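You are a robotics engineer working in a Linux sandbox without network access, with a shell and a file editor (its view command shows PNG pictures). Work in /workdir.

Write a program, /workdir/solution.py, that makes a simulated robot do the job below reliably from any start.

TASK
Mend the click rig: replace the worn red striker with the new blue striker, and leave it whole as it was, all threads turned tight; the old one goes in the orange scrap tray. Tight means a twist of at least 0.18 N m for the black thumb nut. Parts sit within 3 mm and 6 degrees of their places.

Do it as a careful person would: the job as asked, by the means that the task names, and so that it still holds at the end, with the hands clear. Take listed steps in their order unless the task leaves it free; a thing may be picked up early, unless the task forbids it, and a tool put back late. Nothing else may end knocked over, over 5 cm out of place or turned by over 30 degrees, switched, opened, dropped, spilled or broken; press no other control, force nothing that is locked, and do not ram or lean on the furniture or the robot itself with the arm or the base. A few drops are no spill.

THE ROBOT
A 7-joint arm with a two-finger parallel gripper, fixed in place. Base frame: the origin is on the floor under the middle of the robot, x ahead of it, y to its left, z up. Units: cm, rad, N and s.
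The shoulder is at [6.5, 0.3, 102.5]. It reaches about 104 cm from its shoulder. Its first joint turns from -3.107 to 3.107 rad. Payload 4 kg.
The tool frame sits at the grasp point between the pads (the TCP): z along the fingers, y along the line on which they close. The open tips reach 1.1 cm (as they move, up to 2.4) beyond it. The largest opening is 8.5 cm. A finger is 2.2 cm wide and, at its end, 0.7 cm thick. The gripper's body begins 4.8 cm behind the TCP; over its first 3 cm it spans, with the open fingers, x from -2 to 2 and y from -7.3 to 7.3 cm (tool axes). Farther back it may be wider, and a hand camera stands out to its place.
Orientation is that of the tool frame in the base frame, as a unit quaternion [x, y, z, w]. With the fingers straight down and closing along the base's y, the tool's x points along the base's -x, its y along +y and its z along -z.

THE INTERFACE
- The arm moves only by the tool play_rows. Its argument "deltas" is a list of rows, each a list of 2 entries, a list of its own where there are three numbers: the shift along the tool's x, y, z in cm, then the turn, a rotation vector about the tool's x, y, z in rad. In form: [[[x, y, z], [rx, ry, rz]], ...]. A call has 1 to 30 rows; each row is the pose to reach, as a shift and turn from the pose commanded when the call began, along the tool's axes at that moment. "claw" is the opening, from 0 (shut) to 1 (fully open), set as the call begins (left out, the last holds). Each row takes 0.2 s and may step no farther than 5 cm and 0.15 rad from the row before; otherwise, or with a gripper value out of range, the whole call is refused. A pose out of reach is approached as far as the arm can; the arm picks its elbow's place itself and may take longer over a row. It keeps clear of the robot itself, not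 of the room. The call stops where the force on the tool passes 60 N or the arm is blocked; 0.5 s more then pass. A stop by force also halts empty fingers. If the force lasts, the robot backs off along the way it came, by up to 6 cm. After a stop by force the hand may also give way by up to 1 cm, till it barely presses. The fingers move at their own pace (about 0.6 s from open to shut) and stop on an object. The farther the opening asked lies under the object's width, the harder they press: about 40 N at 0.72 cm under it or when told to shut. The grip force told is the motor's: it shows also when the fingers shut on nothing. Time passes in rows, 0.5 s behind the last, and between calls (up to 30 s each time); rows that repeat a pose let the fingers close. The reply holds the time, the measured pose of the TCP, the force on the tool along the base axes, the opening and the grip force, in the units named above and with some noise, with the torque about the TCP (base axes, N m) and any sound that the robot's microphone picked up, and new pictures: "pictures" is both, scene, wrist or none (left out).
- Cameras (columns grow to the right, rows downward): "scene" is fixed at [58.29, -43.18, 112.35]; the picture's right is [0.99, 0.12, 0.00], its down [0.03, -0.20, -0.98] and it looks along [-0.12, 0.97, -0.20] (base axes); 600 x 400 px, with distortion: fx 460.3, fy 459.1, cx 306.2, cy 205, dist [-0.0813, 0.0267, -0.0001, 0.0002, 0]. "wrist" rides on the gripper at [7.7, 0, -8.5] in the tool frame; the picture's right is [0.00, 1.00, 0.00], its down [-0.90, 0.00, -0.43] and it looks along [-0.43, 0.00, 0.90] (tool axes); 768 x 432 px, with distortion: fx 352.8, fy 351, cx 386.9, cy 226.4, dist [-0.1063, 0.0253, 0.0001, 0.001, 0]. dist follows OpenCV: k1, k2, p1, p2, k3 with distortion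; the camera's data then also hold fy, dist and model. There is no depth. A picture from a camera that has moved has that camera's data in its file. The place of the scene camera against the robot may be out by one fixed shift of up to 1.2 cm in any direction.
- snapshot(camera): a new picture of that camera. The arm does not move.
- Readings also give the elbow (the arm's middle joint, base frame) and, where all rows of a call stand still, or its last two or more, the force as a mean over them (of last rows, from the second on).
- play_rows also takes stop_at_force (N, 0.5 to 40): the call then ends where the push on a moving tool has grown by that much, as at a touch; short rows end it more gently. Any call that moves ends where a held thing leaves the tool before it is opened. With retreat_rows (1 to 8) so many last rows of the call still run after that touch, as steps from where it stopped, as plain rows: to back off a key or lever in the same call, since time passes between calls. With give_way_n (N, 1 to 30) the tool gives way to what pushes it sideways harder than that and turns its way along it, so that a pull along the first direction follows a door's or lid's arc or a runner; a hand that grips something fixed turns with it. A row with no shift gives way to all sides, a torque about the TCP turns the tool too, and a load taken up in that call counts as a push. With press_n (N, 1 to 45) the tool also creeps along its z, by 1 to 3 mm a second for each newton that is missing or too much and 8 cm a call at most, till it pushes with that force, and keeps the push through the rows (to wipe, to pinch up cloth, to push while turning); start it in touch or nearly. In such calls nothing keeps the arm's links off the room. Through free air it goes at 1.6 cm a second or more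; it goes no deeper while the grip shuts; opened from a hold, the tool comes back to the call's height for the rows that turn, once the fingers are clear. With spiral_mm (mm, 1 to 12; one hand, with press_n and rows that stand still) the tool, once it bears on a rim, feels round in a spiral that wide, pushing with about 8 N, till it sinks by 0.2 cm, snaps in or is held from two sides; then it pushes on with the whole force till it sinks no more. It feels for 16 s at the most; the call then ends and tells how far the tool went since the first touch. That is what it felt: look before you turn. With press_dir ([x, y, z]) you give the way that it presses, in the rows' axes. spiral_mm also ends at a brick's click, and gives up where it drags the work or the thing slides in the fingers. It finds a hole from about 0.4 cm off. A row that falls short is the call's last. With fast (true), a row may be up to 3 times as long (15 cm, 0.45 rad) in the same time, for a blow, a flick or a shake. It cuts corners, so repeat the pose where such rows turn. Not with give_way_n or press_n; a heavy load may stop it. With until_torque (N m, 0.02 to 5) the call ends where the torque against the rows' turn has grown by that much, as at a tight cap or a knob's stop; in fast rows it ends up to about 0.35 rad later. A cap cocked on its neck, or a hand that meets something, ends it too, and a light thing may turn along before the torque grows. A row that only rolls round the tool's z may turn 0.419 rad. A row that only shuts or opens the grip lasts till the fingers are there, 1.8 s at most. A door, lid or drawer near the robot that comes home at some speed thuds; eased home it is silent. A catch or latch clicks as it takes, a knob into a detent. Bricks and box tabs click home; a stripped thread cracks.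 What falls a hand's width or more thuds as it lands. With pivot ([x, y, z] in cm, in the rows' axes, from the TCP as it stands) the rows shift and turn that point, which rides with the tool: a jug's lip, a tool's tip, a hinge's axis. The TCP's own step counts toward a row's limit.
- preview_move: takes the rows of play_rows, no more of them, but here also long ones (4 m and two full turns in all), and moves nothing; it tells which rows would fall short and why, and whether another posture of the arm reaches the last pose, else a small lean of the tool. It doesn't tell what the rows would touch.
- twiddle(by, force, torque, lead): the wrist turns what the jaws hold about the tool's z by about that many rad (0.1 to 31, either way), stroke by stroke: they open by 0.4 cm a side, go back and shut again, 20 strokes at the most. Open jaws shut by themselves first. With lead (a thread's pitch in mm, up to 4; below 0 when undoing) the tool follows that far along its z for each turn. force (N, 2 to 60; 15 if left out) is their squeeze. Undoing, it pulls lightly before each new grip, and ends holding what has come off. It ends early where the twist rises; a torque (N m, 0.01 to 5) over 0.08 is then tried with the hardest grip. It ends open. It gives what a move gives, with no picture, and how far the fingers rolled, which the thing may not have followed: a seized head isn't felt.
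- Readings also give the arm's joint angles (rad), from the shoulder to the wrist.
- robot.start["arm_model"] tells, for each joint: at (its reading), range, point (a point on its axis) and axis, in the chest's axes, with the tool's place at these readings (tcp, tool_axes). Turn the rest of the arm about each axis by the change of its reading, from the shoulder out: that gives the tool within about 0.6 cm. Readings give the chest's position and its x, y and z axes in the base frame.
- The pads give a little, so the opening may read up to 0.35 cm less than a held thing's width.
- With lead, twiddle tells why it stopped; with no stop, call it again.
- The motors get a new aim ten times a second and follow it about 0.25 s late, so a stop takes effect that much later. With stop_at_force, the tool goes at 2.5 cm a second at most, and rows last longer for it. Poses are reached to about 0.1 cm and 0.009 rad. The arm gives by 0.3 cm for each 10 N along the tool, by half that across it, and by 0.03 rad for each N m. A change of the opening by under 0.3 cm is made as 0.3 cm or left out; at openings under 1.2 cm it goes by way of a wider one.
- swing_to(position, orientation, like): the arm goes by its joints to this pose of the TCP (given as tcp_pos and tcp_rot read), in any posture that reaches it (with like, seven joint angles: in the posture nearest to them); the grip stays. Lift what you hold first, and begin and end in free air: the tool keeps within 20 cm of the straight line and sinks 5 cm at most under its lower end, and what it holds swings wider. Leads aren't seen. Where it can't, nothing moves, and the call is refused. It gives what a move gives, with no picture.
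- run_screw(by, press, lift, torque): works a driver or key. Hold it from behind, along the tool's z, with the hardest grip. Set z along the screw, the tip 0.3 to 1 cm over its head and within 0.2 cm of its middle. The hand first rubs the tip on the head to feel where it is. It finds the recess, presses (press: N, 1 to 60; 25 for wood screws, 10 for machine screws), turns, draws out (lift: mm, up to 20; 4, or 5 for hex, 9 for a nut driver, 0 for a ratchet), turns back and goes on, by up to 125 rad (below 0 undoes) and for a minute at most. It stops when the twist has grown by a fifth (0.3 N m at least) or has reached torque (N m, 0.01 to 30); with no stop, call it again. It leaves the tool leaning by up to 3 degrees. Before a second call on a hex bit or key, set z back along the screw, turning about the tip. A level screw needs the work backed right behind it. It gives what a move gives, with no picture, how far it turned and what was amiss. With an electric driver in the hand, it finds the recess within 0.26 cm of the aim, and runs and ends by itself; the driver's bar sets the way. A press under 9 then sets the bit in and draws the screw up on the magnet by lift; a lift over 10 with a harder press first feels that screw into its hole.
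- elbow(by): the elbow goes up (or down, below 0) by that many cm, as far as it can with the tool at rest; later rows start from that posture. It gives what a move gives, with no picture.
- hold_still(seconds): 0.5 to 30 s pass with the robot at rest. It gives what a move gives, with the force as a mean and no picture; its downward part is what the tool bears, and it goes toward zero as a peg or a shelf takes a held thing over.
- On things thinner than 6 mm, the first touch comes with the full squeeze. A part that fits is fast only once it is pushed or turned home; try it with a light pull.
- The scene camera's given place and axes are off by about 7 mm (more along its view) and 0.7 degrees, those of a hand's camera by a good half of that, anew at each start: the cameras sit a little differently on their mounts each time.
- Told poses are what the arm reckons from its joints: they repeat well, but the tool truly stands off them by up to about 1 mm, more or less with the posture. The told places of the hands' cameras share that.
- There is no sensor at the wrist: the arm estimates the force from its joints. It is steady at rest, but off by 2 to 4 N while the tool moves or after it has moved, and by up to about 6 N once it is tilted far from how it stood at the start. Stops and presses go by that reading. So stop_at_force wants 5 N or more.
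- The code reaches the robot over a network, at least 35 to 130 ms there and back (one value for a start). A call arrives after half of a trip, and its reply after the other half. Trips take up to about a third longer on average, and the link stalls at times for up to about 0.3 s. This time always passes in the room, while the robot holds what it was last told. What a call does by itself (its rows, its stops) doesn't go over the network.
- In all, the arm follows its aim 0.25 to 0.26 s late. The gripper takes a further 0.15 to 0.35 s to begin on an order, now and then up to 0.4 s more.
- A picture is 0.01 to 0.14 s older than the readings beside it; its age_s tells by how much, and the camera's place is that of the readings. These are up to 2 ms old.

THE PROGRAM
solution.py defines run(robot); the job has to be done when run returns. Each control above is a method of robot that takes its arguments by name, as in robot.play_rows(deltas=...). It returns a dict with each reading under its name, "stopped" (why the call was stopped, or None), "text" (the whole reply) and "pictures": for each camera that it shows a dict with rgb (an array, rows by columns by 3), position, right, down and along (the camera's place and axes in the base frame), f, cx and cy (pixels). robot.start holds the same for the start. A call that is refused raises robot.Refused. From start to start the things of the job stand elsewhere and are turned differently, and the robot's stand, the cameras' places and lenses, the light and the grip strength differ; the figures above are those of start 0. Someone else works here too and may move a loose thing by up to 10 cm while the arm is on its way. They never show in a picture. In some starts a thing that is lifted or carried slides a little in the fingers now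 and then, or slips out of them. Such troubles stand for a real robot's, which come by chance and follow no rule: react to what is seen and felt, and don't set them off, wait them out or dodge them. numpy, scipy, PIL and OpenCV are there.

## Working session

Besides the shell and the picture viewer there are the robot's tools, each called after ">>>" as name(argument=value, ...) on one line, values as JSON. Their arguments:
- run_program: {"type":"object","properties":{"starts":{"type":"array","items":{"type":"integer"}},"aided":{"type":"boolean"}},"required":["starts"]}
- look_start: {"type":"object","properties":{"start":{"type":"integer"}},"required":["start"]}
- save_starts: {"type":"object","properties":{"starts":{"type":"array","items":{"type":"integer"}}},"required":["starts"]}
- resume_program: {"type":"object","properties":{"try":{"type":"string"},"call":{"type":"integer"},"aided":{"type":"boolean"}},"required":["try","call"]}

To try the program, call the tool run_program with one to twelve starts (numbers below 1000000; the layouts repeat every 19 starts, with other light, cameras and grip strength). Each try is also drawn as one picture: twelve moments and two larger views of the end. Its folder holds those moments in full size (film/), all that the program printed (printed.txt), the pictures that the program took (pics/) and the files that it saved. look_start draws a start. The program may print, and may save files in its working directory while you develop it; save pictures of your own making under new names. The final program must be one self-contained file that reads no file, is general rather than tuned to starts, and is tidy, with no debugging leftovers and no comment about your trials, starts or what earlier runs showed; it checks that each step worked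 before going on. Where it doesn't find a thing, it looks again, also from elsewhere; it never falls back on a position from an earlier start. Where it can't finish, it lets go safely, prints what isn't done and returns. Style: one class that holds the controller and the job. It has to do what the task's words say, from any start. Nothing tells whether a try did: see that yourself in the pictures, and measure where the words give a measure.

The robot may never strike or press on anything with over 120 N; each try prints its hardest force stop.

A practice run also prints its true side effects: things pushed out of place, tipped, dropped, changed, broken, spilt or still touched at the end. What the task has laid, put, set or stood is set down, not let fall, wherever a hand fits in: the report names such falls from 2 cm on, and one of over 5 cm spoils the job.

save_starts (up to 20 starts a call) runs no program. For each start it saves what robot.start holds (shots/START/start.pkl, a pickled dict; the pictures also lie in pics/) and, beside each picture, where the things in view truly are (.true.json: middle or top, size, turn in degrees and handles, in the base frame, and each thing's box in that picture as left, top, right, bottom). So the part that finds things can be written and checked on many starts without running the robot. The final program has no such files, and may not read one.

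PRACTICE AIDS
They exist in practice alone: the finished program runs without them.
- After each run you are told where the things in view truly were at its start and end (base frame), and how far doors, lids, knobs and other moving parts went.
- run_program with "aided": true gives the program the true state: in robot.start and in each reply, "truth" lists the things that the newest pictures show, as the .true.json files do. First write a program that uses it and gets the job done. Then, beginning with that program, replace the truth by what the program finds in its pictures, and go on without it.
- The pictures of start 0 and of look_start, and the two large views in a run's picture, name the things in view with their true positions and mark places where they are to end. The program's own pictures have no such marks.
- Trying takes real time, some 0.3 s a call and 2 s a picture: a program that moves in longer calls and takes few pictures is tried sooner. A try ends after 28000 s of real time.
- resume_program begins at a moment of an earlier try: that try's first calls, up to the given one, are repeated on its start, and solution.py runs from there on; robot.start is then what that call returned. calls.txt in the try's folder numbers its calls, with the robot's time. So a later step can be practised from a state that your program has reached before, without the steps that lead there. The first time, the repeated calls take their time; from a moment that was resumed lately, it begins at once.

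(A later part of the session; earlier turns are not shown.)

```bash
cd /workdir; ls; ls dev src; cat dev/mk.sh dev/build.sh; wc -l src/*.py
```

```text
__pycache__
dev
pics
runs
shots
solution.py
src
start0
v
dev:
L.py
after1.py
arm.txt
audit.py
base.py
bias.py
build.sh
cal.py
cal803.txt
cal804.txt
cal808.txt
cal904.txt
crop.py
disc.py
drops.py
e1.py
e2.py
e3.py
e4.py
e5.py
e6.py
ev.sh
exp.py
final_023.py
final_033.py
final_034.py
final_047.py
fix.pkl
g1.py
g2.py
g3.py
g4.py
g5.py
geo.py
hand.py
head.py
head2.py
head3.py
head4.py
lg.py
mast.py
mast2.py
mast3.py
mc.py
mc2.py
mk.sh
mont.py
off.py
p607.py
p803.py
p804.py
p808.py
p904.py
pblock.py
pmast.py
pmast2.py
pmast3.py
psetup.py
pv.py
r105.py
r112.py
r115.py
res.py
shape.py
slips.py
src_011
src_013
src_014
src_018
src_020
src_022
src_023
src_033
src_035
src_042
src_047
sum.py
t1.py
t10.py
t11.py
t12.py
t13.py
t14.py
t15.py
t16.py
t17.py
t2.py
t20.py
t21.py
t22.py
t23.py
t24.py
t25.py
t26.py
t3.py
t4.py
t5.py
t6.py
t7.py
t8.py
t9.py
tv.py
v607.png
v607b.png
vis.py
vmast.png
x1.py
x2.py
x3.py
x4.py
x5.py

src:
a_vision.py
b_job.py
c_dev.py
#!/bin/bash
cd /workdir; cat src/a_vision.py src/b_job.py > /tmp/S.py; python3 -m py_compile /tmp/S.py; awk 'length>120{print FILENAME": "FNR}' src/a_vision.py src/b_job.py
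#!/bin/bash
cd /workdir
if [ "$1" = final ]; then cat src/a_vision.py src/b_job.py > solution.py; else cat src/a_vision.py src/b_job.py src/c_dev.py $2 > solution.py; fi
python3 -m py_compile solution.py && wc -l solution.py
  425 src/a_vision.py
 1131 src/b_job.py
   79 src/c_dev.py
 1635 total
```

```bash
cd /workdir; dev/mk.sh; dev/build.sh final; cat src/a_vision.py
```

```text
1556 solution.py
"""Mend the click rig: strip it down, swap the red striker for the spare, and build it up again.

Units are cm, rad, N and s. Poses are 4 x 4 frames in the robot's base frame. The rig's frame
lies on the table under the middle of the clamp bar, x along the bar, y towards the plate's back.
"""
from itertools import combinations, islice, product
from types import SimpleNamespace

import cv2
import numpy as np
from scipy.optimize import least_squares
from scipy.spatial.transform import Rotation


# ---------------------------------------------------------------- frames

def frame(place=(0, 0, 0), turn=(0, 0, 0)):
    """A frame from a place and a rotation vector."""
    T = np.eye(4)
    T[:3, :3] = Rotation.from_rotvec(turn).as_matrix()
    T[:3, 3] = place
    return T


def nudge(six):
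    return frame(six[:3], six[3:6])


def spin(angle):
    return frame(turn=(0, 0, angle))


def pitch(angle):
    return frame(turn=(0, angle, 0))


def roll(angle):
    return frame(turn=(angle, 0, 0))


def inv(T):
    return np.linalg.inv(T)


def carry(T, points):
    return np.asarray(points, float) @ T[:3, :3].T + T[:3, 3]


def rotvec(T):
    return Rotation.from_matrix(T[:3, :3]).as_rotvec()


def heading(T):
    return np.arctan2(T[1, 0], T[0, 0])


def wrap(angle, period=2 * np.pi):
    return (angle + period / 2) % period - period / 2


def moved(T, shift):
    """T shifted along the base axes."""
    return frame(shift) @ T


def raised(T, height):
    return moved(T, (0, 0, height))


def apart(A, B):
    return np.linalg.norm(A[:3, 3] - B[:3, 3])


DOWN = roll(np.pi)
YAWS = np.arange(24) * np.pi / 12


# ---------------------------------------------------------------- shapes
# A shape lists convex point sets with their colours, the foremost first.
# None marks a piece that only hides others; a 'hole' hides nothing.

def box(x, y, z):
    return np.array(list(product(x, y, z)), float)


def drum(radius, z, x=0.0):
    turn = np.linspace(0, 2 * np.pi, 40, endpoint=False)
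    return np.array([(x + radius * np.cos(t), radius * np.sin(t), h) for h in z for t in turn])


def placed(T, shape):
    return [(carry(T, solid), colour) for solid, colour in shape]


def striker_shape(colour):
    return [(drum(0.3, (5.7, 6.6)), None), (drum(0.77, (2.2, 5.7)), colour), (drum(0.3, (0, 2.2)), None)]


def lying_striker_shape(colour):
    """With its pins and its tip, dark when worn, which tell its ends apart."""
    return [(drum(0.77, (2.3, 5.7)), colour), (drum(0.36, (0.1, 0.6)), 'black' if colour == 'red' else 'white'),
            (drum(0.33, (0.6, 2.3)), 'steel'), (drum(0.28, (5.7, 6.45)), 'steel')]


def holes(height):
    return [(drum(0.47, [height], x), 'hole') for x in (-STUD_X, STUD_X)]


STUD_X, STRIKER_X = 8.8, 1.6
STRIKER_Z, BUFFER_Z, BLOCK_Z, BAR_Z, NUT_Z, RIG_TOP = 4.1, 9.8, 11.4, 14.0, 14.6, 16.2
BAR_TOP, SPARE_Z, TRAY_FLOOR = 14.6, 0.7, 0.4

KNOB = [(drum(1.355, (0.45, 1.58)), 'black')]
COLLAR = [(drum(0.413, [0]), 'hole'), (drum(0.78, (0, 0.45)), 'brass')]
NUT = [(drum(0.413, [1.58]), 'hole')] + KNOB
BAR = holes(0.6) + [(box((-10.76, 10.76), (-1.18, 1.18), (0, 0.6)), 'yellow')]
BLOCK = holes(2.6) + [(box((-10.08, 10.08), (-1.575, 1.575), [2.6]), 'white'),
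                      (box((-10.1, 10.1), (-1.6, 1.6), (0, 2.6)), None)]
BLOCK_SIDE = [(box((x - 1.1, x + 1.1), [1.6], (0.5, 2.1)), 'orange') for x in (-STRIKER_X, STRIKER_X)] + [
    (box((-10.08, 10.08), [1.6], (0.025, 2.575)), 'white'), BLOCK[-1]]
FLIP = frame((0, 0, 2.6)) @ DOWN
BUFFER = [(drum(0.35, [1.4]), 'hole'), (drum(0.79, (-0.04, 1.4)), 'orange')]
TRAY = [(box((-5.86, 5.86), (-4.37, 4.37), (0, 2.42)), 'orange')]
RIG = (placed(frame((-STUD_X, 0, NUT_Z)), KNOB) + placed(frame((STUD_X, 0, NUT_Z)), KNOB)
       + placed(frame((0, 0, BAR_Z)), BAR[2:]) + placed(frame((0, 0, BLOCK_Z)), BLOCK[3:])
       + [(box((-10.2, 10.2), (-1.3, 1.3), (1, BLOCK_Z)), None), (box((-12, 12), (-5.5, 13.5), (0, 1)), 'slate')])


def finger_reach(width):
    """How far the finger tips stand beyond the TCP at this opening."""
    return 2.4 + 5.7 * (np.sqrt(1 - (width / 11.4 - 0.104) ** 2) - 0.9946)


def finger_solids(width):
    tip, solids = finger_reach(width), []
    for side in (-1, 1):
        y = side * (width / 2 + np.array([0, 0.8, 1.5, 2.7]))
        solids.append(np.r_[box((-1.15, 1.15), y[:2], [tip]), box((-1.15, 1.15), y[[0, 2]], (tip - 1.2, tip - 4))])
        solids.append(np.r_[box((-1.5, 1.5), y[[0, 3]], [tip - 3.7]), box((-2, 2), (y[0], side * 7.3), [-4.8])])
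    return solids


# ---------------------------------------------------------------- pictures

def balanced(rgb):
    """The picture scaled so that its lighter greys, mostly the table, come out neutral and equally bright."""
    pixels = rgb[::4, ::4].reshape(-1, 3)
    greys = pixels[np.ptp(pixels, axis=1) <= 0.25 * pixels.max(1)]
    if len(greys) < 50:
        return rgb
    level = greys.sum(1)
    low, high = np.percentile(level, (55, 85))
    return rgb * (170 / np.maximum(greys[(level >= low) & (level <= high)].mean(0), 20))


def make_view(picture):
    eye = np.eye(4)
    axes = np.array([picture['right'], picture['down'], picture['along']], float).T
    eye[:3, :3] = Rotation.from_matrix(axes).as_matrix()
    eye[:3, 3] = picture['position']
    lens = np.array([[picture['f'], 0, picture['cx']], [0, picture.get('fy', picture['f']), picture['cy']], [0, 0, 1]])
    rgb = balanced(cv2.GaussianBlur(picture['rgb'].astype(np.float32), (0, 0), 0.6))
    return SimpleNamespace(rgb=rgb, told=eye, eye=eye, lens=lens, hand=[],
                           dist=np.array(picture.get('dist', np.zeros(5)), float))


def project(view, points, eye=None):
    eye = view.eye if eye is None else eye
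    local = (np.asarray(points, float) - eye[:3, 3]) @ eye[:3, :3]
    depth = np.maximum(local[..., 2], 0.5)
    x, y = local[..., 0] / depth, local[..., 1] / depth
    k1, k2, p1, p2, k3 = view.dist
    r = np.minimum(x * x + y * y, 2.5)
    gain = 1 + r * (k1 + r * (k2 + r * k3))
    u = x * gain + 2 * p1 * x * y + p2 * (r + 2 * x * x)
    v = y * gain + 2 * p2 * x * y + p1 * (r + 2 * y * y)
    return np.stack([u * view.lens[0, 0] + view.lens[0, 2], v * view.lens[1, 1] + view.lens[1, 2]], -1)


def on_level(view, pixels, z):
    """Where the rays of these pixels meet the level plane at height z."""
    flat = cv2.undistortPoints(np.asarray(pixels, float).reshape(-1, 1, 2), view.lens, view.dist)[:, 0]
    rays = np.c_[flat, np.ones(len(flat))] @ view.eye[:3, :3].T
    return view.eye[:3, 3] + rays * ((z - view.eye[2, 3]) / np.minimum(rays[:, 2], -1e-3))[:, None]


def in_pixels(view, length, level):
    """A length on a level under the camera, as an odd number of pixels."""
    return int(length * view.lens[0, 0] / max(view.eye[2, 3] - level, 8)) | 1


def sample(image, pixels):
    grid = pixels.reshape(len(pixels), -1, 2).astype(np.float32)
    values = cv2.remap(image, grid[..., 0], grid[..., 1], cv2.INTER_LINEAR, borderMode=cv2.BORDER_REPLICATE)
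    return values.reshape(pixels.shape[:-1] + image.shape[2:])


def ramp(value, low, high):
    return np.clip((value - low) / (high - low), 0, 1)


def likeness(rgb, colour):
    """How well balanced pixels fit a colour's name, from 0 to 1."""
    r, g, b = rgb[..., 0], rgb[..., 1], rgb[..., 2]
    top = np.maximum(np.maximum(r, g), b) + 6
    warm, hue = ramp((r - b) / top, 0.4, 0.58), (g - b) / np.maximum(r - b, 1)
    if colour == 'yellow':
        return warm * ramp(hue, 0.56, 0.66)
    if colour == 'brass':
        return warm * ramp(hue, 0.4, 0.5)
    if colour == 'orange':
        return warm * ramp(hue, 0.13, 0.22) * ramp(hue, 0.62, 0.53)
    if colour == 'red':
        return warm * ramp(hue, 0.2, 0.1)
    if colour == 'blue':
        return ramp((b - r) / top, 0.2, 0.35) * ramp((g - r) / np.maximum(b - r, 1), 0.48, 0.38)
    if colour == 'slate':
        return ramp((b - r) / top, 0.1, 0.22) * ramp((b - g) / top, 0.36, 0.27) * ramp(top, 190, 160)
    return ramp(top, 110, 80) * ramp((top - np.minimum(np.minimum(r, g), b)) / top, 0.5, 0.35)


def covered(view, solids, margin=3):
    """Mask of the pixels behind these convex solids (base frame)."""
    mask = np.zeros(view.rgb.shape[:2], np.uint8)
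    for solid in solids:
        mates = solid[:, None] if len(solid) < 20 else np.roll(solid, len(solid) // 2, axis=0)
        dense = np.linspace(solid, mates, 5).reshape(-1, 3)
        dense = dense[(dense - view.eye[:3, 3]) @ view.eye[:3, 2] > 0.5]
        if len(dense):
            cv2.fillConvexPoly(mask, cv2.convexHull(np.clip(project(view, dense), -3000, 3000).astype(np.int32)), 1)
    return cv2.dilate(mask, np.ones((2 * margin + 1,) * 2, np.uint8)) > 0


def patches(mask, least, most=40):
    """The pixels (column, row) of each connected patch of a mask, the largest first."""
    count, labels, stats, _ = cv2.connectedComponentsWithStats(mask.astype(np.uint8))
    order = [k for k in 1 + np.argsort(-stats[1:, 4]) if stats[k, 4] >= least]
    return [np.argwhere(labels == k)[:, ::-1] for k in order[:most]]


def colour_patches(view, colour, least=20):
    return patches((likeness(view.rgb, colour) > 0.5) & ~covered(view, view.hand), least)


def knob_patches(view, level):
    """Dark patches with their small holes filled, as they are and cut loose from narrow dark edges that they touch."""
    size = in_pixels(view, 1.9, level)
    light = (likeness(view.rgb, 'black') < 0.5).astype(np.uint8)
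    _, labels, stats, _ = cv2.connectedComponentsWithStats(light, connectivity=4)
    dark = ((labels == 0) | (stats[labels, 4] < size ** 2)) & ~covered(view, view.hand)
    disc = cv2.getStructuringElement(cv2.MORPH_ELLIPSE, (size, size))
    cores = cv2.morphologyEx(dark.astype(np.uint8), cv2.MORPH_OPEN, disc) > 0
    return patches(cores, 20) + [patch for patch in patches(dark, 20) if cores[patch[:, 1], patch[:, 0]].mean() < 0.8]


def shows_collar(view, pose):
    """Whether brass is seen where a nut at this pose would have its black top."""
    top = sample(view.rgb, project(view, carry(pose, drum(0.6, [1.58]))))
    return pose[2, 2] > 0.5 and likeness(top, 'brass').mean() > 0.3


def span(points):
    """Middle, heading and length of a longish cloud of points on a level."""
    middle = points.mean(0)
    axis = np.linalg.svd(points[:, :2] - middle[:2], full_matrices=False)[2][0]
    along = (points[:, :2] - middle[:2]) @ axis
    middle[:2] += axis * (along.max() + along.min()) / 2
    return middle, np.arctan2(axis[1], axis[0]), np.ptp(along)


def outline(view, pose, solid, hidden, spacing=4.0):
    """Visible points on a convex solid's outline (in its own frame), and their outward normals."""
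    local = carry(inv(view.eye) @ pose, solid)
    flat = view.lens[0, 0] * local[:, :2] / np.maximum(local[:, 2:], 0.5)
    ring = cv2.convexHull(flat.astype(np.float32), returnPoints=False)[:, 0]
    ring = np.r_[ring, ring[0]]
    run = np.r_[0, np.cumsum(np.linalg.norm(np.diff(flat[ring], axis=0), axis=1))]
    at = np.linspace(0, run[-1], int(np.clip(run[-1] / spacing, 16, 240)), endpoint=False)
    points, ahead = (np.stack([np.interp(a, run, solid[ring, k]) for k in range(3)], 1) for a in (at, at + 0.2))
    pixels = project(view, carry(pose, points))
    along = project(view, carry(pose, ahead)) - pixels
    normals = along[:, ::-1] * (1, -1) / np.maximum(np.linalg.norm(along, axis=1), 1e-9)[:, None]
    keep = np.all((pixels > 3) & (pixels < np.array(hidden.shape[::-1]) - 4), axis=1)
    keep[keep] = ~hidden[pixels[keep, 1].astype(int), pixels[keep, 0].astype(int)]
    return points[keep], normals[keep]


def outlines(view, pose, shape, blockers=()):
    """Points, normals and colour of each visible outline of a shape."""
    hidden, found = covered(view, list(view.hand) + list(blockers)), []
    for solid, colour in shape:
        if colour:
            found.append((*outline(view, pose, solid, hidden), colour))
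        if colour != 'hole':
            hidden = hidden | covered(view, [carry(pose, solid)])
    return [entry for entry in found if len(entry[0])]


def edge_strength(inner, outer, colour):
    """How strongly two colours, from either side of an outline, speak for a thing's edge."""
    if colour == 'hole':
        return ramp((outer - inner).mean(-1), 0, 40)
    step = ramp(np.linalg.norm(outer - inner, axis=-1), 3, 40)
    if colour == 'steel':
        return step
    if colour == 'white':
        return step * ramp((inner - outer).mean(-1), -12, 4)
    return step * likeness(inner, colour) * (1 - 0.9 * likeness(outer, colour))


def find_edges(view, pixels, normals, colour, reach):
    """Offsets along the normals to the thing's edge, finer than a pixel, and their weights."""
    t = np.arange(-reach - 2.5, reach + 2.6, 0.5)
    line = pixels[:, None] + t[None, :, None] * normals[:, None]
    side = normals[:, None, ::-1] * (1, -1)
    colours = (sample(view.rgb, line - side) + sample(view.rgb, line) + sample(view.rgb, line + side)) / 3
    strength = edge_strength(colours[:, :-10], colours[:, 10:], colour)
    slope = np.linalg.norm(colours[:, 7:-3] - colours[:, 3:-7], axis=-1)
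    best = np.argmax(strength * np.sqrt(slope) * (1 - 0.3 * np.abs(t[5:-5]) / reach), axis=1)
    rows = np.arange(len(pixels))
    window = colours[rows[:, None], best[:, None] + np.arange(11)]
    step = window[:, -1] - window[:, 0]
    share = np.einsum('ntc,nc->nt', window - window[:, :1], step) / np.maximum((step ** 2).sum(1), 1)[:, None]
    return t[best + 10] - 0.5 * (np.clip(share, -0.2, 1.2).sum(1) - 0.5), strength[rows, best]


def fit(views, pose, shape, freedom, blockers=(), mount_freedom=(0,) * 6, reaches=(8, 4, 2.5)):
    """Refine a thing's pose on its outlines in the views.

    freedom: how far the pose may be out (three shifts, three turns, in its own frame).
    mount_freedom: the same for the camera on its mount, which is then fitted too.
    reaches: how many pixels to either side an edge is sought, round by round.
    """
    sigma = np.r_[freedom, mount_freedom].astype(float)
    free, x, eyes = sigma > 0, np.zeros(12), [view.eye for view in views]
    views = [SimpleNamespace(**vars(view)) for view in views]

    def misfit(values):
        y = np.zeros(12)
        y[free] = values
        at, fix = pose @ nudge(y), nudge(y[6:])
        return np.concatenate([((project(views[k], carry(at, points), eyes[k] @ fix) - goal) * normals).sum(1)
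                               for k, points, normals, goal, _ in marks])

    for reach in reaches:
        at, marks = pose @ nudge(x), []
        for k, view in enumerate(views):
            view.eye = eyes[k] @ nudge(x[6:])
            for points, normals, colour in outlines(view, at, shape, blockers):
                pixels = project(view, carry(at, points))
                offset, weight = find_edges(view, pixels, normals, colour, reach)
                if colour == 'hole':
                    weight[weight > 0.2] *= 3
                marks.append((k, points, normals, pixels + offset[:, None] * normals, weight))
        if not marks:
            return SimpleNamespace(pose=pose, mount=np.eye(4), match=0.0, count=0, sought=0)
        weight, scale = np.concatenate([mark[4] for mark in marks]), reach / 4
        for _ in range(4):
            trust = np.sqrt(weight / (1 + (misfit(x[free]) / scale) ** 2))
            x[free] = least_squares(lambda v: np.r_[trust * misfit(v), v / sigma[free]], x[free],
                                    x_scale=sigma[free], method='lm', max_nfev=40).x
    good = (np.abs(misfit(x[free])) < 1.2) & (weight > 0.2)
    return SimpleNamespace(pose=pose @ nudge(x), mount=nudge(x[6:]),
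                           match=good.mean(), count=good.sum(), sought=len(good))


def spot_rig(view):
    """The rig's rough pose from one picture: the yellow bar's length gives its distance, the plate its back."""
    best, eye = None, view.eye[:3, 3]
    for patch in colour_patches(view, 'yellow', 60)[:5]:
        middle, yaw, length = span(on_level(view, patch, eye[2] - 1))
        middle = eye + (middle - eye) * 22 / length
        if np.hypot(*middle[:2]) > 130:
            continue
        for turn in (yaw, yaw + np.pi):
            guess = frame(middle - (0, 0, BAR_TOP), (0, 0, turn))
            found = fit([view], guess, RIG, (4, 4, 4, 0, 0, 0.15), reaches=(24, 12, 6, 3))
            if found.match > 0.62 and found.count > 60 and (best is None or found.match > best.match):
                best = found
    return best


def dark_spots(view, level):
    """Places on a level where the picture shows a small dark spot, such as a hole."""
    grey = view.rgb.mean(-1)
    size = in_pixels(view, 1.8, level)
    around = cv2.morphologyEx(grey, cv2.MORPH_CLOSE, np.ones((size, size), np.uint8))
    mask = (around > 140) & (grey < 0.68 * around) & ~covered(view, view.hand)
    spots = [on_level(view, patch, level) for patch in patches(mask, 12, 150)]
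    return [spot.mean(0) for spot in spots if 0.4 < span(spot)[2] < 1.5]


def hole_pairs(view, level, distance):
    """Pairs of holes on a level, that far apart and with a light surface between them."""
    for first, second in combinations(dark_spots(view, level), 2):
        if abs(np.linalg.norm(first - second) - distance) < 0.7:
            between = sample(view.rgb, project(view, np.linspace(first, second, 30)[2:-2]))
            if np.mean(between.min(-1) > 135) > 0.75:
                yield np.array([first, second])


def coil_pairs(view, level):
    """Pairs of copper patches on a level, as far apart as the coils that show in the block's sides."""
    spots = [on_level(view, patch, level).mean(0) for patch in colour_patches(view, 'orange', 60)]
    return [np.array(pair) for pair in combinations(spots, 2) if abs(np.linalg.norm(pair[0] - pair[1]) - 3.2) < 0.5]


def disc_contrast(view, pose):
    """How much the two steel discs stand out from the top of a coil block at this pose."""
    inner, outer = (np.array([sample(view.rgb, project(view, carry(pose, drum(radius, [2.6], x))))
                              for x in (-STRIKER_X, STRIKER_X)]) for radius in (0.85, 1.42))
    return np.linalg.norm(np.median(inner - outer, axis=1), axis=1).max()


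def is_bare(view, points, blockers):
    """Whether these points of the table are mostly in sight and all of one plain grey."""
    pixels = np.rint(project(view, points)).astype(int)
    hidden = covered(view, list(view.hand) + list(blockers))
    pixels = pixels[np.all((pixels >= 0) & (pixels < hidden.shape[::-1]), axis=1)]
    pixels = pixels[~hidden[pixels[:, 1], pixels[:, 0]]]
    if len(pixels) < len(points) / 3:
        return False
    colours = view.rgb[pixels[:, 1], pixels[:, 0]]
    plain = (np.ptp(colours, axis=1) < 35) & (colours.mean(1) > 0.6 * np.median(colours))
    return np.median(colours) > 100 and plain.mean() > 0.985
```

```bash
cd /workdir; sed -n 1,520p src/b_job.py
```

```text
# ---------------------------------------------------------------- parts and room

def new_rest(kind, shape, at, freedom, low=0.15):
    """A way in which a part may come to rest, with what then shows of it, in a level frame under it: its stance.

    at: the part's frame in the stance. freedom: as for fit. low: the height of the finger tips that take it.
    """
    return SimpleNamespace(kind=kind, shape=placed(at, shape), at=at, freedom=freedom, low=low,
                           turns=(0, np.pi) if kind in ('lying', 'aside') else (0,))


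def lying(shape, height, held_at, lean=np.pi / 2):
    """A round part on its side or leaning on two rims, its top towards the stance's x, its foot's middle this high."""
    return new_rest('lying', shape, frame((-held_at, 0, height)) @ pitch(lean), (1, 1, 0, 0, 0, 0.3))


def upturned(shape, height):
    return new_rest('upturned', shape, frame((0, 0, height)) @ pitch(np.pi), (1, 1, 0, 0, 0, 0))


def propped(shape, kind='propped', at=np.eye(4), cant=0.2, low=0.15):
    """A long part that may rest partly on something else."""
    return new_rest(kind, shape, at, (1, 1, 1, cant, 0.1, 0.15), low)


def resting(part, pose):
    """The way in which a part at this pose rests, and its stance."""
    rest = min(part.rests, key=lambda rest: abs(rest.at[2, 2] - pose[2, 2]))
    return rest, max((pose @ spin(turn) @ inv(rest.at) for turn in rest.turns), key=lambda T: T[2, 2])


def new_part(name, shape, colour, width=0.0, play=0.0, low=0.0, draw=0.0, squeeze=0.0, long=False, fallen=()):
    """A loose thing, its frame in the middle of its foot.

    width, play, squeeze: the jaws on it, how much wider they open, and as asked (soft things are not gripped fully).
    low: the finger tips' height over its foot. draw: how deep it sits in or on its seat.
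    fallen: the ways in which it may rest besides standing.
    Filled in later are pose (where it was last), home (its place in the rig), and where it may wait:
    in a socket, or else on the table near a spot. foot is its height over the table as it waits.
    """
    points = np.concatenate([solid for solid, _ in shape])
    hover = max(points[:, 2].max() - low + 2, 4.5 if long else 3.5)
    standing = new_rest('standing', shape, np.eye(4), (1, 1, 0, 0, 0, 0.15 if points[:, 0].max() > 2 else 0), low)
    return SimpleNamespace(name=name, shape=shape, colour=colour, bounds=(points.min(0), points.max(0)),
                           width=width, play=play, draw=draw, squeeze=squeeze, hover=hover, long=long,
                           rests=[standing, *fallen], pose=None, home=None, socket=None, spot=None, foot=0.0)


def near_seat(part):
    if part.pose is None or part.home is None:
        return False
    x, y, z = (inv(part.home) @ part.pose)[:3, 3]
    return np.hypot(x, y) < 1.0 and z > -1


def in_stand(part):
    return part.foot > 0 and part.pose[2, 2] > 0.9 and not near_seat(part)


def holds(part, rest):
    """(cost, yaw, tilt, x, y) of the tool on a part.

    One that stands is taken from above, a long one off its middle, so that the camera sees one of its holes.
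    One that has fallen over is taken from far over, so that it can be turned up; where there is no room
    for that, it is taken from above, if need be by its ends, and moved first.
    """
    if part.long:
        return [(cost, yaw, 0, x * np.cos(yaw), 0) for cost, x in ((0, 2), (10, 4.5)) for yaw in (0, np.pi)]
    if rest.kind == 'lying':
        lean, middle = np.arccos(rest.at[2, 2]), rest.at[0, 3] + part.bounds[1][2] / 2
        ways = [(0, np.pi, CAMERA_DOWN + lean, 0, 0), (1, 0, CAMERA_UP - lean, 0, 0)]
        for yaw, tilt, shift in product((0, np.pi), (0, 0.4, -0.4), (0, 0.6, -0.6)):
            cost = 20 + abs(tilt) + abs(shift) / 2
            ways.append((cost, yaw, tilt, shift, 0))
            if lean > 1.5:
                ways.append((cost + 3, yaw + np.pi / 2, tilt, middle, shift))
        return ways
    if rest.kind == 'upturned':
        return [(0 if tilt else 20, yaw, tilt, 0, 0) for yaw in YAWS for tilt in (CAMERA_UP, CAMERA_DOWN, 0)]
    if part.shape is NUT:
        return [(20 * tilt, yaw, tilt, 0, 0) for yaw in YAWS for tilt in ((0,) if near_seat(part) else (0, 0.3, 0.5))]
    return [(6 * tilt, yaw, tilt, 0, 0) for yaw in YAWS for tilt in (0, 0.25, 0.4)]


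def endwise(grip):
    """Whether the pads bear on the foot and the top of a part with this frame in the tool's."""
    return abs(grip[1, 2]) > 0.7


def breadth(part, grip):
    return part.bounds[1][2] if endwise(grip) else part.width


def jaws_around(part, grip):
    return breadth(part, grip) + part.play


def hold_on(part, rest, yaw, tilt, x, y):
    """The tool's frame in a part's stance."""
    height = rest.low + PAD * np.cos(tilt) + 1.1 * abs(np.sin(tilt))
    pads = frame((x, y, height), (0, 0, yaw)) @ DOWN @ pitch(tilt)
    return pads @ frame((0, 0, PAD - finger_reach(breadth(part, inv(pads) @ rest.at))))


def squared(part, grip):
    """A part's frame in the tool's, as the pads leave it: they centre it, but it may slide and pitch between them."""
    if endwise(grip):
        middle = frame((0, 0, breadth(part, grip) / 2)) @ roll(np.pi / 2)
        return squared(part, grip @ middle) @ inv(middle)
    turned = np.pi if grip[1, 1] > 0 else 0
    place = grip[0, 3], np.clip(grip[1, 3], -0.08, 0.08), grip[2, 3]
    return frame(place) @ pitch(np.arctan2(-grip[0, 2], -grip[2, 2])) @ DOWN @ spin(turned)


def hand_balls(opening):
    """Fingers, links, palm, camera and wrist as balls (x, y, z, radius) in the tool's frame."""
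    tip, half = finger_reach(opening), opening / 2
    balls = [(x, side * (half + 0.35 + 0.15 * back), tip - 0.35 - back, 0.35)
             for x in (-0.88, 0, 0.88) for side in (-1, 1) for back in (0, 0.7, 1.4, 2.1, 2.8)]
    balls += [(x, side * (half + y), z, 1.2) for x in (-0.7, 0.7) for side in (-1, 1)
              for y, z in ((1.3, -2.6), (1.8, -4.5), (2.6, -6.5))]
    balls += [(0, 0, -7, 2.3), (-4.3, 0, -8.7, 2.0), (8, 0, -9.2, 2.0), (5.5, 0, -10.5, 1.2)]
    return np.array(balls + [(0, 0, -z, 4.3 if z < 18 else 5.5) for z in (11.5, 15, 20, 25, 31)])


def gap(points, pose, bounds):
    """Distances of points from a box, below zero inside it."""
    local = carry(inv(pose), points)
    out = np.maximum(bounds[0] - local, local - bounds[1])
    return np.linalg.norm(np.maximum(out, 0), axis=1) + np.minimum(out.max(1), 0)


def clear_heights(poses, balls, boxes):
    """The least height of each tool pose at which its balls pass all boxes 2 cm aside or 1 cm above."""
    points, radii = np.array([carry(pose, balls[:, :3]) for pose in poses]), balls[:, 3]
    flat, lifts = points.reshape(-1, 3).copy(), []
    for pose, bounds in boxes:
        levels = carry(pose, box(*np.transpose(bounds)))[:, 2]
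        flat[:, 2] = levels.mean()
        near = gap(flat, pose, bounds).reshape(len(poses), -1) < radii + 2
        lifts.append(np.where(near, levels.max() + 1 + radii - points[..., 2], -np.inf).max(1))
    return np.array(poses)[:, 2, 3] + np.max(lifts, axis=0)


WORK_PLACE = np.array([(-45, -28, 0), (45, 20, 0)])
TABLE = np.array([(-36, -21.5, -1), (36, 15, 9)])
CLUTTER = np.array([(-90, -90, 0), (90, 90, 2.5)])
PLATE = np.array([(-12, -5.5, -1), (12, 13.5, 1)])
STAND = np.array([(-1.2, -1.2, -SPARE_Z), (1.2, 1.2, 2.2)])

# Boxes in the rig's frame that the hand keeps out of.
FIXTURES = [np.array(corners, float) for corners in (
    [(-90, -90, -9), (90, 90, 0)],          # table
    [(-90, 17, 0), (90, 90, 27)],           # instruction card
    [(-90, -3, 0), (-50, 90, 27)],          # next work place
    PLATE,
    [(-3.5, -3, 0), (3.5, 10, 5)],          # mouse
    [(-10.2, -1.3, 0), (10.2, 1.3, 6.3)],   # guide
    *([(x - r, -r, 0), (x + r, r, top)]     # posts and their studs
      for x in (-STUD_X, STUD_X) for r, top in ((0.8, BLOCK_Z), (0.4, RIG_TOP))))]

UPPER_ARM, FOREARM, ARM_SPAN, WRIST_BACK, FULL_OPENING, PAD = 42.1, 31.4, 72.0, 31.0, 8.5, 0.7
THREAD_PITCH, NUT_TORQUE, NUT_ENTERED, DISCS_SHOW = 1.25, 0.4, 0.8, 8.0

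# Where parts may be put, as x, y and yaw in the rig's frame: to wait, and to be turned over.
FRONT_ROWS = range(-24, 25, 3), (-11.5, -15, -18.5), (0,)
ALL_ROUND = range(-32, 33, 2), np.arange(-18.5, 6, 1.75), YAWS

# The robot's own mast, the room that its head may take up, and a first joint's angle that keeps the arm off both.
OWN_MAST, OWN_HEAD, FRONT = np.array([(-6, 17.5, 0), (-6, 17.5, 150)]), np.array([(-19, 10, 147.5), (7, 30, 160)]), 0.55

# The two tilts of the tool, a quarter turn apart, at which the hand still clears the table.
CAMERA_UP, CAMERA_DOWN = 0.9, 0.9 - np.pi / 2

# From where the rig is first looked at: x, y, yaw and height of the tool in the rig's frame.
SURVEY = [(2, -12, 0, 36), (2, 0, 0, 29), (0, 1, np.pi / 2, 25), (-3, 0, np.pi, 25),
          (-7, 0, 0, 23), (11, 0, 0, 23), (3, 0, 0, 22.7)]

# Sideways shifts with which a part is offered to its seat: three spirals from the middle, each wider than the last.
PROBES = [carry(spin(2.4 * k + count), (0.06 * np.sqrt(k), 0, 0)) for count in (7, 12, 20) for k in range(count)]

# Where else a held part is sought in the fingers: shifts along the tool's x and z, and a pitch.
SLIDES = [(0, 0.6, 0), (0, 0, 0.1), (0, 0, -0.1), (0.7, 0, 0), (-0.7, 0, 0), (0, 0, 0.3), (0, 0, -0.3)]


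class RigMender:
    """Moves the arm and does the job. InterruptedError ends one attempt at a step; RuntimeError ends the job."""

    def __init__(self, robot):
        self.robot = robot
        self.arm = robot.start['arm_model']
        self.chest = np.eye(4)
        self.chest[:3, :3] = np.array(robot.start['chest axes'], float).T
        self.chest[:3, 3] = robot.start['chest position']
        self.shoulder = carry(self.chest, self.arm['point'][1])
        self.read(robot.start)
        self.aim = self.tool
        self.mount = np.eye(4)
        self.rig = self.held = self.grip = self.overview = None

        fallen = (lying(KNOB + COLLAR[1:], 1.355, 1.3), upturned(COLLAR + KNOB, 1.58),
                  lying(NUT + COLLAR[1:], 0.48, 0.66, lean=0.72))
        self.nuts = [new_part(f'{side} thumb nut', NUT, 'black', 2.8, 1.6, 0.35, 1.6, fallen=fallen)
                     for side in ('left', 'right')]
        self.bar = new_part('clamp bar', BAR, 'yellow', 2.4, 1.6, 0.13, 2.2, long=True, fallen=[propped(BAR)])
        fallen = (propped(BLOCK), propped(BLOCK_SIDE, 'aside', frame((0, 1.3, 1.6)) @ roll(np.pi / 2), 0.02, 1.9),
                  propped(placed(FLIP, BLOCK), 'upturned', FLIP, 0.02, 1.5))
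        self.block = new_part('coil block', BLOCK, 'white', 3.2, 1.8, 0.7, 4.8, long=True, fallen=fallen)
        self.buffer, self.good_buffer = (
            new_part(name, BUFFER, 'orange', 1.6, 1.8, 0.25, 0.9, squeeze=0.8, fallen=[lying(BUFFER[1:], 0.79, 0.9)])
            for name in ('buffer', 'other buffer'))
        self.worn, self.spare, self.good = (
            new_part(f'{name} striker', striker_shape(colour), colour, 1.6, 1.8, 3.6, 2.2,
                     fallen=[lying(lying_striker_shape(colour), 0.77, 4.3)])
            for name, colour in (('worn', 'red'), ('new', 'blue'), ('other', 'blue')))
        self.tray = new_part('scrap tray', TRAY, 'orange')
        self.parts = self.nuts + [self.bar, self.block, self.buffer, self.good_buffer,
                                  self.worn, self.spare, self.good, self.tray]

    # ------------------------------------------------------------ the arm

    def read(self, reply):
        self.tool = frame(reply['tcp_pos'], Rotation.from_quat(reply['tcp_rot']).as_rotvec())
        self.width, self.joints = reply['width'], reply['joint angles']
        self.stopped = reply.get('stopped') or ''

    def follow_load(self):
        """Keep the held part's pose up to date, and notice when it has gone."""
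        part = self.held
        if part:
            part.pose = self.tool @ self.grip
            if 'left the tool' in self.stopped or self.width < breadth(part, self.grip) - 0.65:
                self.held = None
                raise InterruptedError(f'the {part.name} slipped out of the fingers')

    def held_upright(self):
        """Whether the held part's top is towards the palm."""
        return self.grip[2, 2] < -0.85

    def forward(self, joints):
        T = np.eye(4)
        T[:3, :3], T[:3, 3] = np.array(self.arm['tool_axes']).T, self.arm['tcp']
        for k in reversed(range(7)):
            turn = frame(self.arm['point'][k], np.array(self.arm['axis'][k]) * (joints[k] - self.arm['at'][k]))
            T = turn @ frame(-np.array(self.arm['point'][k])) @ T
        return self.chest @ T

    def wrist_from_shoulder(self, goal):
        return carry(goal, (0, 0, -WRIST_BACK)) - self.shoulder

    def posture(self, goal):
        """Joint angles for a tool pose, away from all limits, the elbow as upright as the robot's own body allows."""
        wrist = self.wrist_from_shoulder(goal)
        if np.linalg.norm(wrist) > ARM_SPAN + 0.9:
            return None
        bearing = np.arctan2(wrist[1], wrist[0])

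        def misfit(joints, lean):
            T = self.forward(joints)
            return np.r_[T[:3, 3] - goal[:3, 3], 30 * rotvec(T @ inv(goal)), 3 * (joints[2] - lean)]

        for lean in (0, -0.3, -0.6, -0.9, -1.2):
            guess = bearing + lean, 0.6, lean, 1.3, 0, 1.2, wrap(heading(goal) - bearing)
            solved = least_squares(misfit, guess, args=(lean,), method='lm')
            elbow = carry(spin(solved.x[0]) @ pitch(solved.x[1]), (0, 0, UPPER_ARM))
            links = self.shoulder + np.r_[np.linspace(elbow, 0, 12), np.linspace(elbow, wrist, 12)]
            if gap(links, np.eye(4), OWN_HEAD)[0] > 5.4 and gap(links, np.eye(4), OWN_MAST).min() > 11:
                break
        low, high = np.array(self.arm['range']).T
        fits = solved.cost < 0.01 and np.all((solved.x > low + 0.08) & (solved.x < high - 0.08)) and solved.x[5] > 0.3
        return solved.x if fits else None

    def within_reach(self, goal):
        """The pose, drawn level towards the shoulder as far as the arm needs."""
        wrist = self.wrist_from_shoulder(goal)
        room = np.sqrt(max(ARM_SPAN ** 2 - wrist[2] ** 2, 0)) / np.hypot(*wrist[:2])
        return moved(goal, np.r_[wrist[:2] * min(room - 1, 0), 0])

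    def line(self, goal, step=3.0, rest=1, **options):
        """Go straight to a pose; tell whether the tool got there unhindered."""
        while True:
            way = inv(self.aim) @ goal
            shift, turn = way[:3, 3], rotvec(way)
            count = int(np.ceil(max(np.linalg.norm(shift) / step, np.linalg.norm(turn) / 0.12, 1)))
            shares = [k / count for k in range(1, min(count, 30 - rest) + 1)]
            shares += [1.0] * rest if shares[-1] == 1 else []
            rows = [[(shift * share).tolist(), (turn * share).tolist()] for share in shares]
            self.read(self.robot.play_rows(deltas=rows, **options))
            share = shares[-1]
            if "row's line" in self.stopped:
                share = (inv(self.aim) @ self.tool)[:3, 3] @ shift / max(shift @ shift, 1e-9)
            self.aim = self.aim @ frame(shift * share, turn * share)
            if apart(self.aim, self.tool) > 0.6 or 'measured one' in self.stopped:
                self.aim = self.tool
            self.follow_load()
            if self.stopped or share == 1:
                return not self.stopped

    def must_go(self, goal, **options):
        if not self.line(goal, **options):
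            raise InterruptedError(f'a move was cut short: {self.stopped}')

    def swing_in(self, joints, goal):
        """Go by the joints to a pose in this posture; tell whether the arm had a way there."""
        try:
            self.read(self.robot.swing_to(position=goal[:3, 3].tolist(), like=joints.tolist(),
                                          orientation=Rotation.from_matrix(goal[:3, :3]).as_quat().tolist()))
        except self.robot.Refused:
            return False
        self.aim = self.tool if self.stopped else goal
        self.follow_load()
        return True

    def face_front(self, joints):
        """Take up this posture turned to the front, if its elbow is on the side of the robot's own head."""
        if joints is not None and joints[0] > FRONT and joints[1] > 0:
            joints = np.r_[FRONT, joints[1:]]
            self.swing_in(joints, self.forward(joints))

    def leave_own_head(self):
        """If the arm is on the side of the robot's own head, dip the forearm under it and turn to the front."""
        if self.joints[0] > FRONT and self.joints[1] > 0:
            dip = max(self.tool[2, 3] - self.shoulder[2], 0) / FOREARM
            joints = self.joints + dip * np.array([0, 0, 0, 1, 0, -1, 0])
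            self.swing_in(joints, self.forward(joints))
            self.face_front(joints)

    def swing(self, goal):
        """Go to a pose by the joints, elbow up; tell whether the arm had a way there."""
        joints = self.posture(goal)
        if joints is None or not self.swing_in(joints, goal):
            return False
        why = self.stopped
        if "robot's body" in why:
            self.leave_own_head()
        if why:
            raise InterruptedError(f'a swing was cut short: {why}')
        return True

    def over(self, goal):
        """The pose above this one at which hand and load pass over the rig."""
        hang = 3.5 if not self.held else max(3.5, np.linalg.norm(self.grip[:3, 3]))
        return self.within_reach(raised(goal, max(self.rig[2, 3] + RIG_TOP + hang + 3 - goal[2, 3], 0)))

    def cross_to(self, goal):
        """Rise and swing over a pose, if need be by way of an upright hand; tell whether the arm had a way."""
        above = self.over(self.aim)
        if above[2, 3] > self.aim[2, 3] + 0.3:
            self.must_go(above, rest=0)
        above = self.over(goal)
        detours = self.within_reach(frame(above[:3, 3], (0, 0, heading(above))) @ DOWN), self.lookout(0, -10, height=28)
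        return self.swing(above) or any(self.swing(detour) and self.swing(above) for detour in detours)

    def hump(self, goal, lane):
        """Tool poses, a row apart, from over this pose to over another, as low as hand and load can pass.

        The way has one hump with sloping sides. Its middle half keeps in front of the lane, a y in the rig's frame.
        """
        shares, turn = np.linspace(0, 1, 41), rotvec(inv(self.aim) @ goal)

        def poses(track):
            return [moved(self.aim @ frame(turn=turn * share), place - self.aim[:3, 3]) for *place, share in track]

        track = np.c_[np.linspace(self.aim[:3, 3], goal[:3, 3], len(shares)), shares]
        behind = np.maximum(carry(inv(self.rig), track[:, :3])[:, 1] - lane, 0)
        track[:, :3] -= np.outer(behind * ramp(np.abs(shares - 0.5), 0.5, 0.25), self.rig[:3, 1])
        load = carry(self.grip, box(*np.linspace(*self.held.bounds, 5).T))
        balls = np.r_[hand_balls(self.width), np.c_[load, np.zeros(len(load))]]
        heights = clear_heights(poses(track), balls, self.obstacles(self.held) + [(self.rig, CLUTTER)])
        heights[[0, -1]] = np.maximum(heights[[0, -1]], track[[0, -1], 2])
        heights = np.minimum(np.maximum.accumulate(heights), np.maximum.accumulate(heights[::-1])[::-1])
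        run = np.r_[0, np.cumsum(np.linalg.norm(np.diff(track[:, :2], axis=0), axis=1))]
        track[:, 2] = (heights - 2.5 * np.abs(run[:, None] - run)).max(1)
        steps = np.diff(track, axis=0)
        rows = np.maximum(np.linalg.norm(steps[:, :3], axis=1) / 2, steps[:, 3] * np.linalg.norm(turn) / 0.12)
        rows = np.r_[0, np.cumsum(rows)]
        marks = np.linspace(0, rows[-1], int(rows[-1]) + 2)
        return poses(np.transpose([np.interp(marks, rows, column) for column in track.T]))

    def rows_to(self, poses):
        return [[(inv(self.aim) @ pose)[:3, 3].tolist(), rotvec(inv(self.aim) @ pose).tolist()] for pose in poses]

    def low_way(self, goal):
        """The lower of the ways straight to a pose and round the rig's front; None if the arm cannot follow it."""
        way = min((self.hump(goal, lane) for lane in (np.inf, -7.5)),
                  key=lambda way: sum(pose[2, 3] - self.rig[2, 3] for pose in way))
        rows = self.rows_to(way[:-1:len(way) // 30 + 1] + way[-1:])
        return None if 'would fall short' in self.robot.preview_move(deltas=rows) else way

    def glide(self, goal):
        """Carry the held part low to a pose; tell whether the arm got there."""
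        way = self.low_way(goal)
        if not way:
            return False
        if apart(way[0], self.aim) > 0.3:
            self.must_go(way[0], step=2.0, rest=0)
        for leg in (way[k:k + 29] for k in range(1, len(way), 29)):
            self.read(self.robot.play_rows(deltas=self.rows_to(leg + leg[-1:])))
            self.aim = self.tool if self.stopped else leg[-1]
            self.follow_load()
            if self.stopped:
                return False
        return apart(goal, self.aim) < 0.01 or self.line(goal, step=2.0)

    def travel(self, goal):
        """Go to a pose: with a load by a low way if there is one, else up, across and down."""
        if self.held and (np.allclose(goal, self.aim, atol=0.01) or self.glide(goal)):
            return
        if not self.cross_to(goal):
            raise InterruptedError('the arm has no way to a pose')
        if apart(goal, self.aim) > 0.01:
            self.must_go(goal, step=2.0)
        else:
            self.read(self.robot.hold_still(seconds=0.5))

    def jaws(self, width):
        self.line(self.aim, rest=0, claw=min(width / FULL_OPENING, 1))

    def feel(self, goal, force=6, step=0.2):
        """Creep towards a pose; tell whether something was touched on the way."""
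        return not self.line(goal, step=step, rest=0, stop_at_force=force)

    def twiddle(self, angle, **options):
        """Turn a nut along its thread; give how far the fingers rolled.

        If earlier strokes have left the elbow swung far out, the open hand first comes down on the nut anew.
        """
        if abs(self.joints[2]) > 1.3 and self.width > 3.5:
            goal = frame(self.aim[:3, 3], (0, 0, heading(self.rig))) @ DOWN
            self.travel(raised(goal, 3))
            self.must_go(goal, step=0.4, stop_at_force=10)
        reply = self.robot.twiddle(by=angle, lead=np.copysign(THREAD_PITCH, angle), force=30, **options)
        self.read(reply)
        self.aim = self.tool
        if self.width < 1:
            raise InterruptedError('the nut is not between the fingers')
        return reply['fingers rolled']

    # ------------------------------------------------------------ room for the hand

    def known(self, *but):
        """The things whose poses are known, but for these."""
        return [part for part in self.parts if part.pose is not None and not any(part is other for other in but)]

    def obstacles(self, *but):
        boxes = [(self.rig, bounds) for bounds in FIXTURES] + [(part.pose, part.bounds) for part in self.known(*but)]
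        return boxes + ([] if self.spare.socket is None else [(self.spare.socket, STAND)])

    def ranked(self, options, boxes, lift):
        """Of (cost, tool pose, opening) options, the poses that the arm can reach and rise from, the roomiest first."""
        free = []
        for cost, goal, opening in options:
            balls = hand_balls(opening)
            points = carry(goal, balls[:, :3])
            room = np.array([(gap(points, pose, bounds) - balls[:, 3]).min() for pose, bounds in boxes])
            if room.min() > -0.15:
                free.append((cost + (np.maximum(1 - room, 0) ** 2).sum() + 30 * (room.min() < 0.05), len(free), goal))
        for _, _, goal in sorted(free):
            if all(self.posture(pose) is not None for pose in (goal, raised(goal, lift), self.over(goal))):
                yield goal

    def handiest(self, goals, lift, most=6):
        """The first of these tool poses to which the load can be carried low, or else the very first; or None."""
        tried = []
        for goal in islice(goals, most):
            if self.low_way(raised(goal, lift)):
                return goal
            tried.append(goal)
        return tried[0] if tried else None

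    def twist(self, goal):
        """The cost of turning the camera away from along the rig, and of a long turn of the wrist with a load."""
        if self.held and not self.held_upright():
            return 0.5 * np.linalg.norm(rotvec(inv(self.aim) @ goal))
        wrist = self.wrist_from_shoulder(goal)
        turn = abs(wrap(heading(goal) - np.arctan2(wrist[1], wrist[0])) - self.joints[6]) if self.held else 0
        return 0.15 * abs(wrap(heading(goal) - heading(self.rig))) + 0.2 * max(turn - 1, 0)

    def plan_grip(self, part, pose):
        """The tool's pose for taking a part that rests at this pose, or None."""
        rest, stance = resting(part, pose)
        goals = [(cost, stance @ hold_on(part, rest, *hold)) for cost, *hold in holds(part, rest)]
        options = [(cost + self.twist(goal), goal, jaws_around(part, inv(goal) @ pose)) for cost, goal in goals]
        return next(self.ranked(options, self.obstacles(part), max(part.hover, part.draw + 1)), None)

    def plan_place(self, part, stance, rest):
        """The held part's pose as it rests at a stance, a round one turned so that the hand has room; or None.

        Leaning fingers may touch down a little before the part. One that is not yet standing is
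        laid so that a leaning hand can take it again.
        """
        def will_do(goal):
            if rest is part.rests[0]:
                return True
            again = self.plan_grip(part, goal @ self.grip)
            return again is not None and again[2, 2] > -0.9

        early = 0.0 if self.held_upright() else 0.5
        goals = [raised(stance, early) @ spin(yaw) @ rest.at @ spin(turn) @ inv(self.grip)
                 for yaw in (YAWS[:1] if part.long else YAWS) for turn in rest.turns]
        options = [(self.twist(goal), goal, jaws_around(part, self.grip)) for goal in goals]
        goals = (raised(goal, -early) for goal in self.ranked(options, self.obstacles(part), part.draw + 1))
        goal = self.handiest(filter(will_do, goals), 3.5)
        return None if goal is None else goal @ self.grip

    def plan_scrap(self):
        """Tool poses that put the held striker's tip on the tray's floor while it leans far over or lies."""
        options, leans = [], (0.7, 0.9, 1.05) if self.held_upright() else (np.pi / 2,)
        for yaw, lean, turn in product(YAWS, leans, (0, np.pi)):
            pose = self.tray.pose @ spin(yaw) @ frame((3, 0, TRAY_FLOOR + 0.25)) @ pitch(-lean) @ spin(turn)
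            options.append((np.sin(yaw) ** 2 - 3 * lean, pose @ inv(self.grip), jaws_around(self.worn, self.grip)))
        return self.ranked(options, self.obstacles(self.worn, self.tray), 4)

    # ------------------------------------------------------------ seeing

    def look(self):
        view = make_view(self.robot.snapshot(camera='wrist')['pictures']['wrist'])
        view.eye = view.told @ self.mount
```

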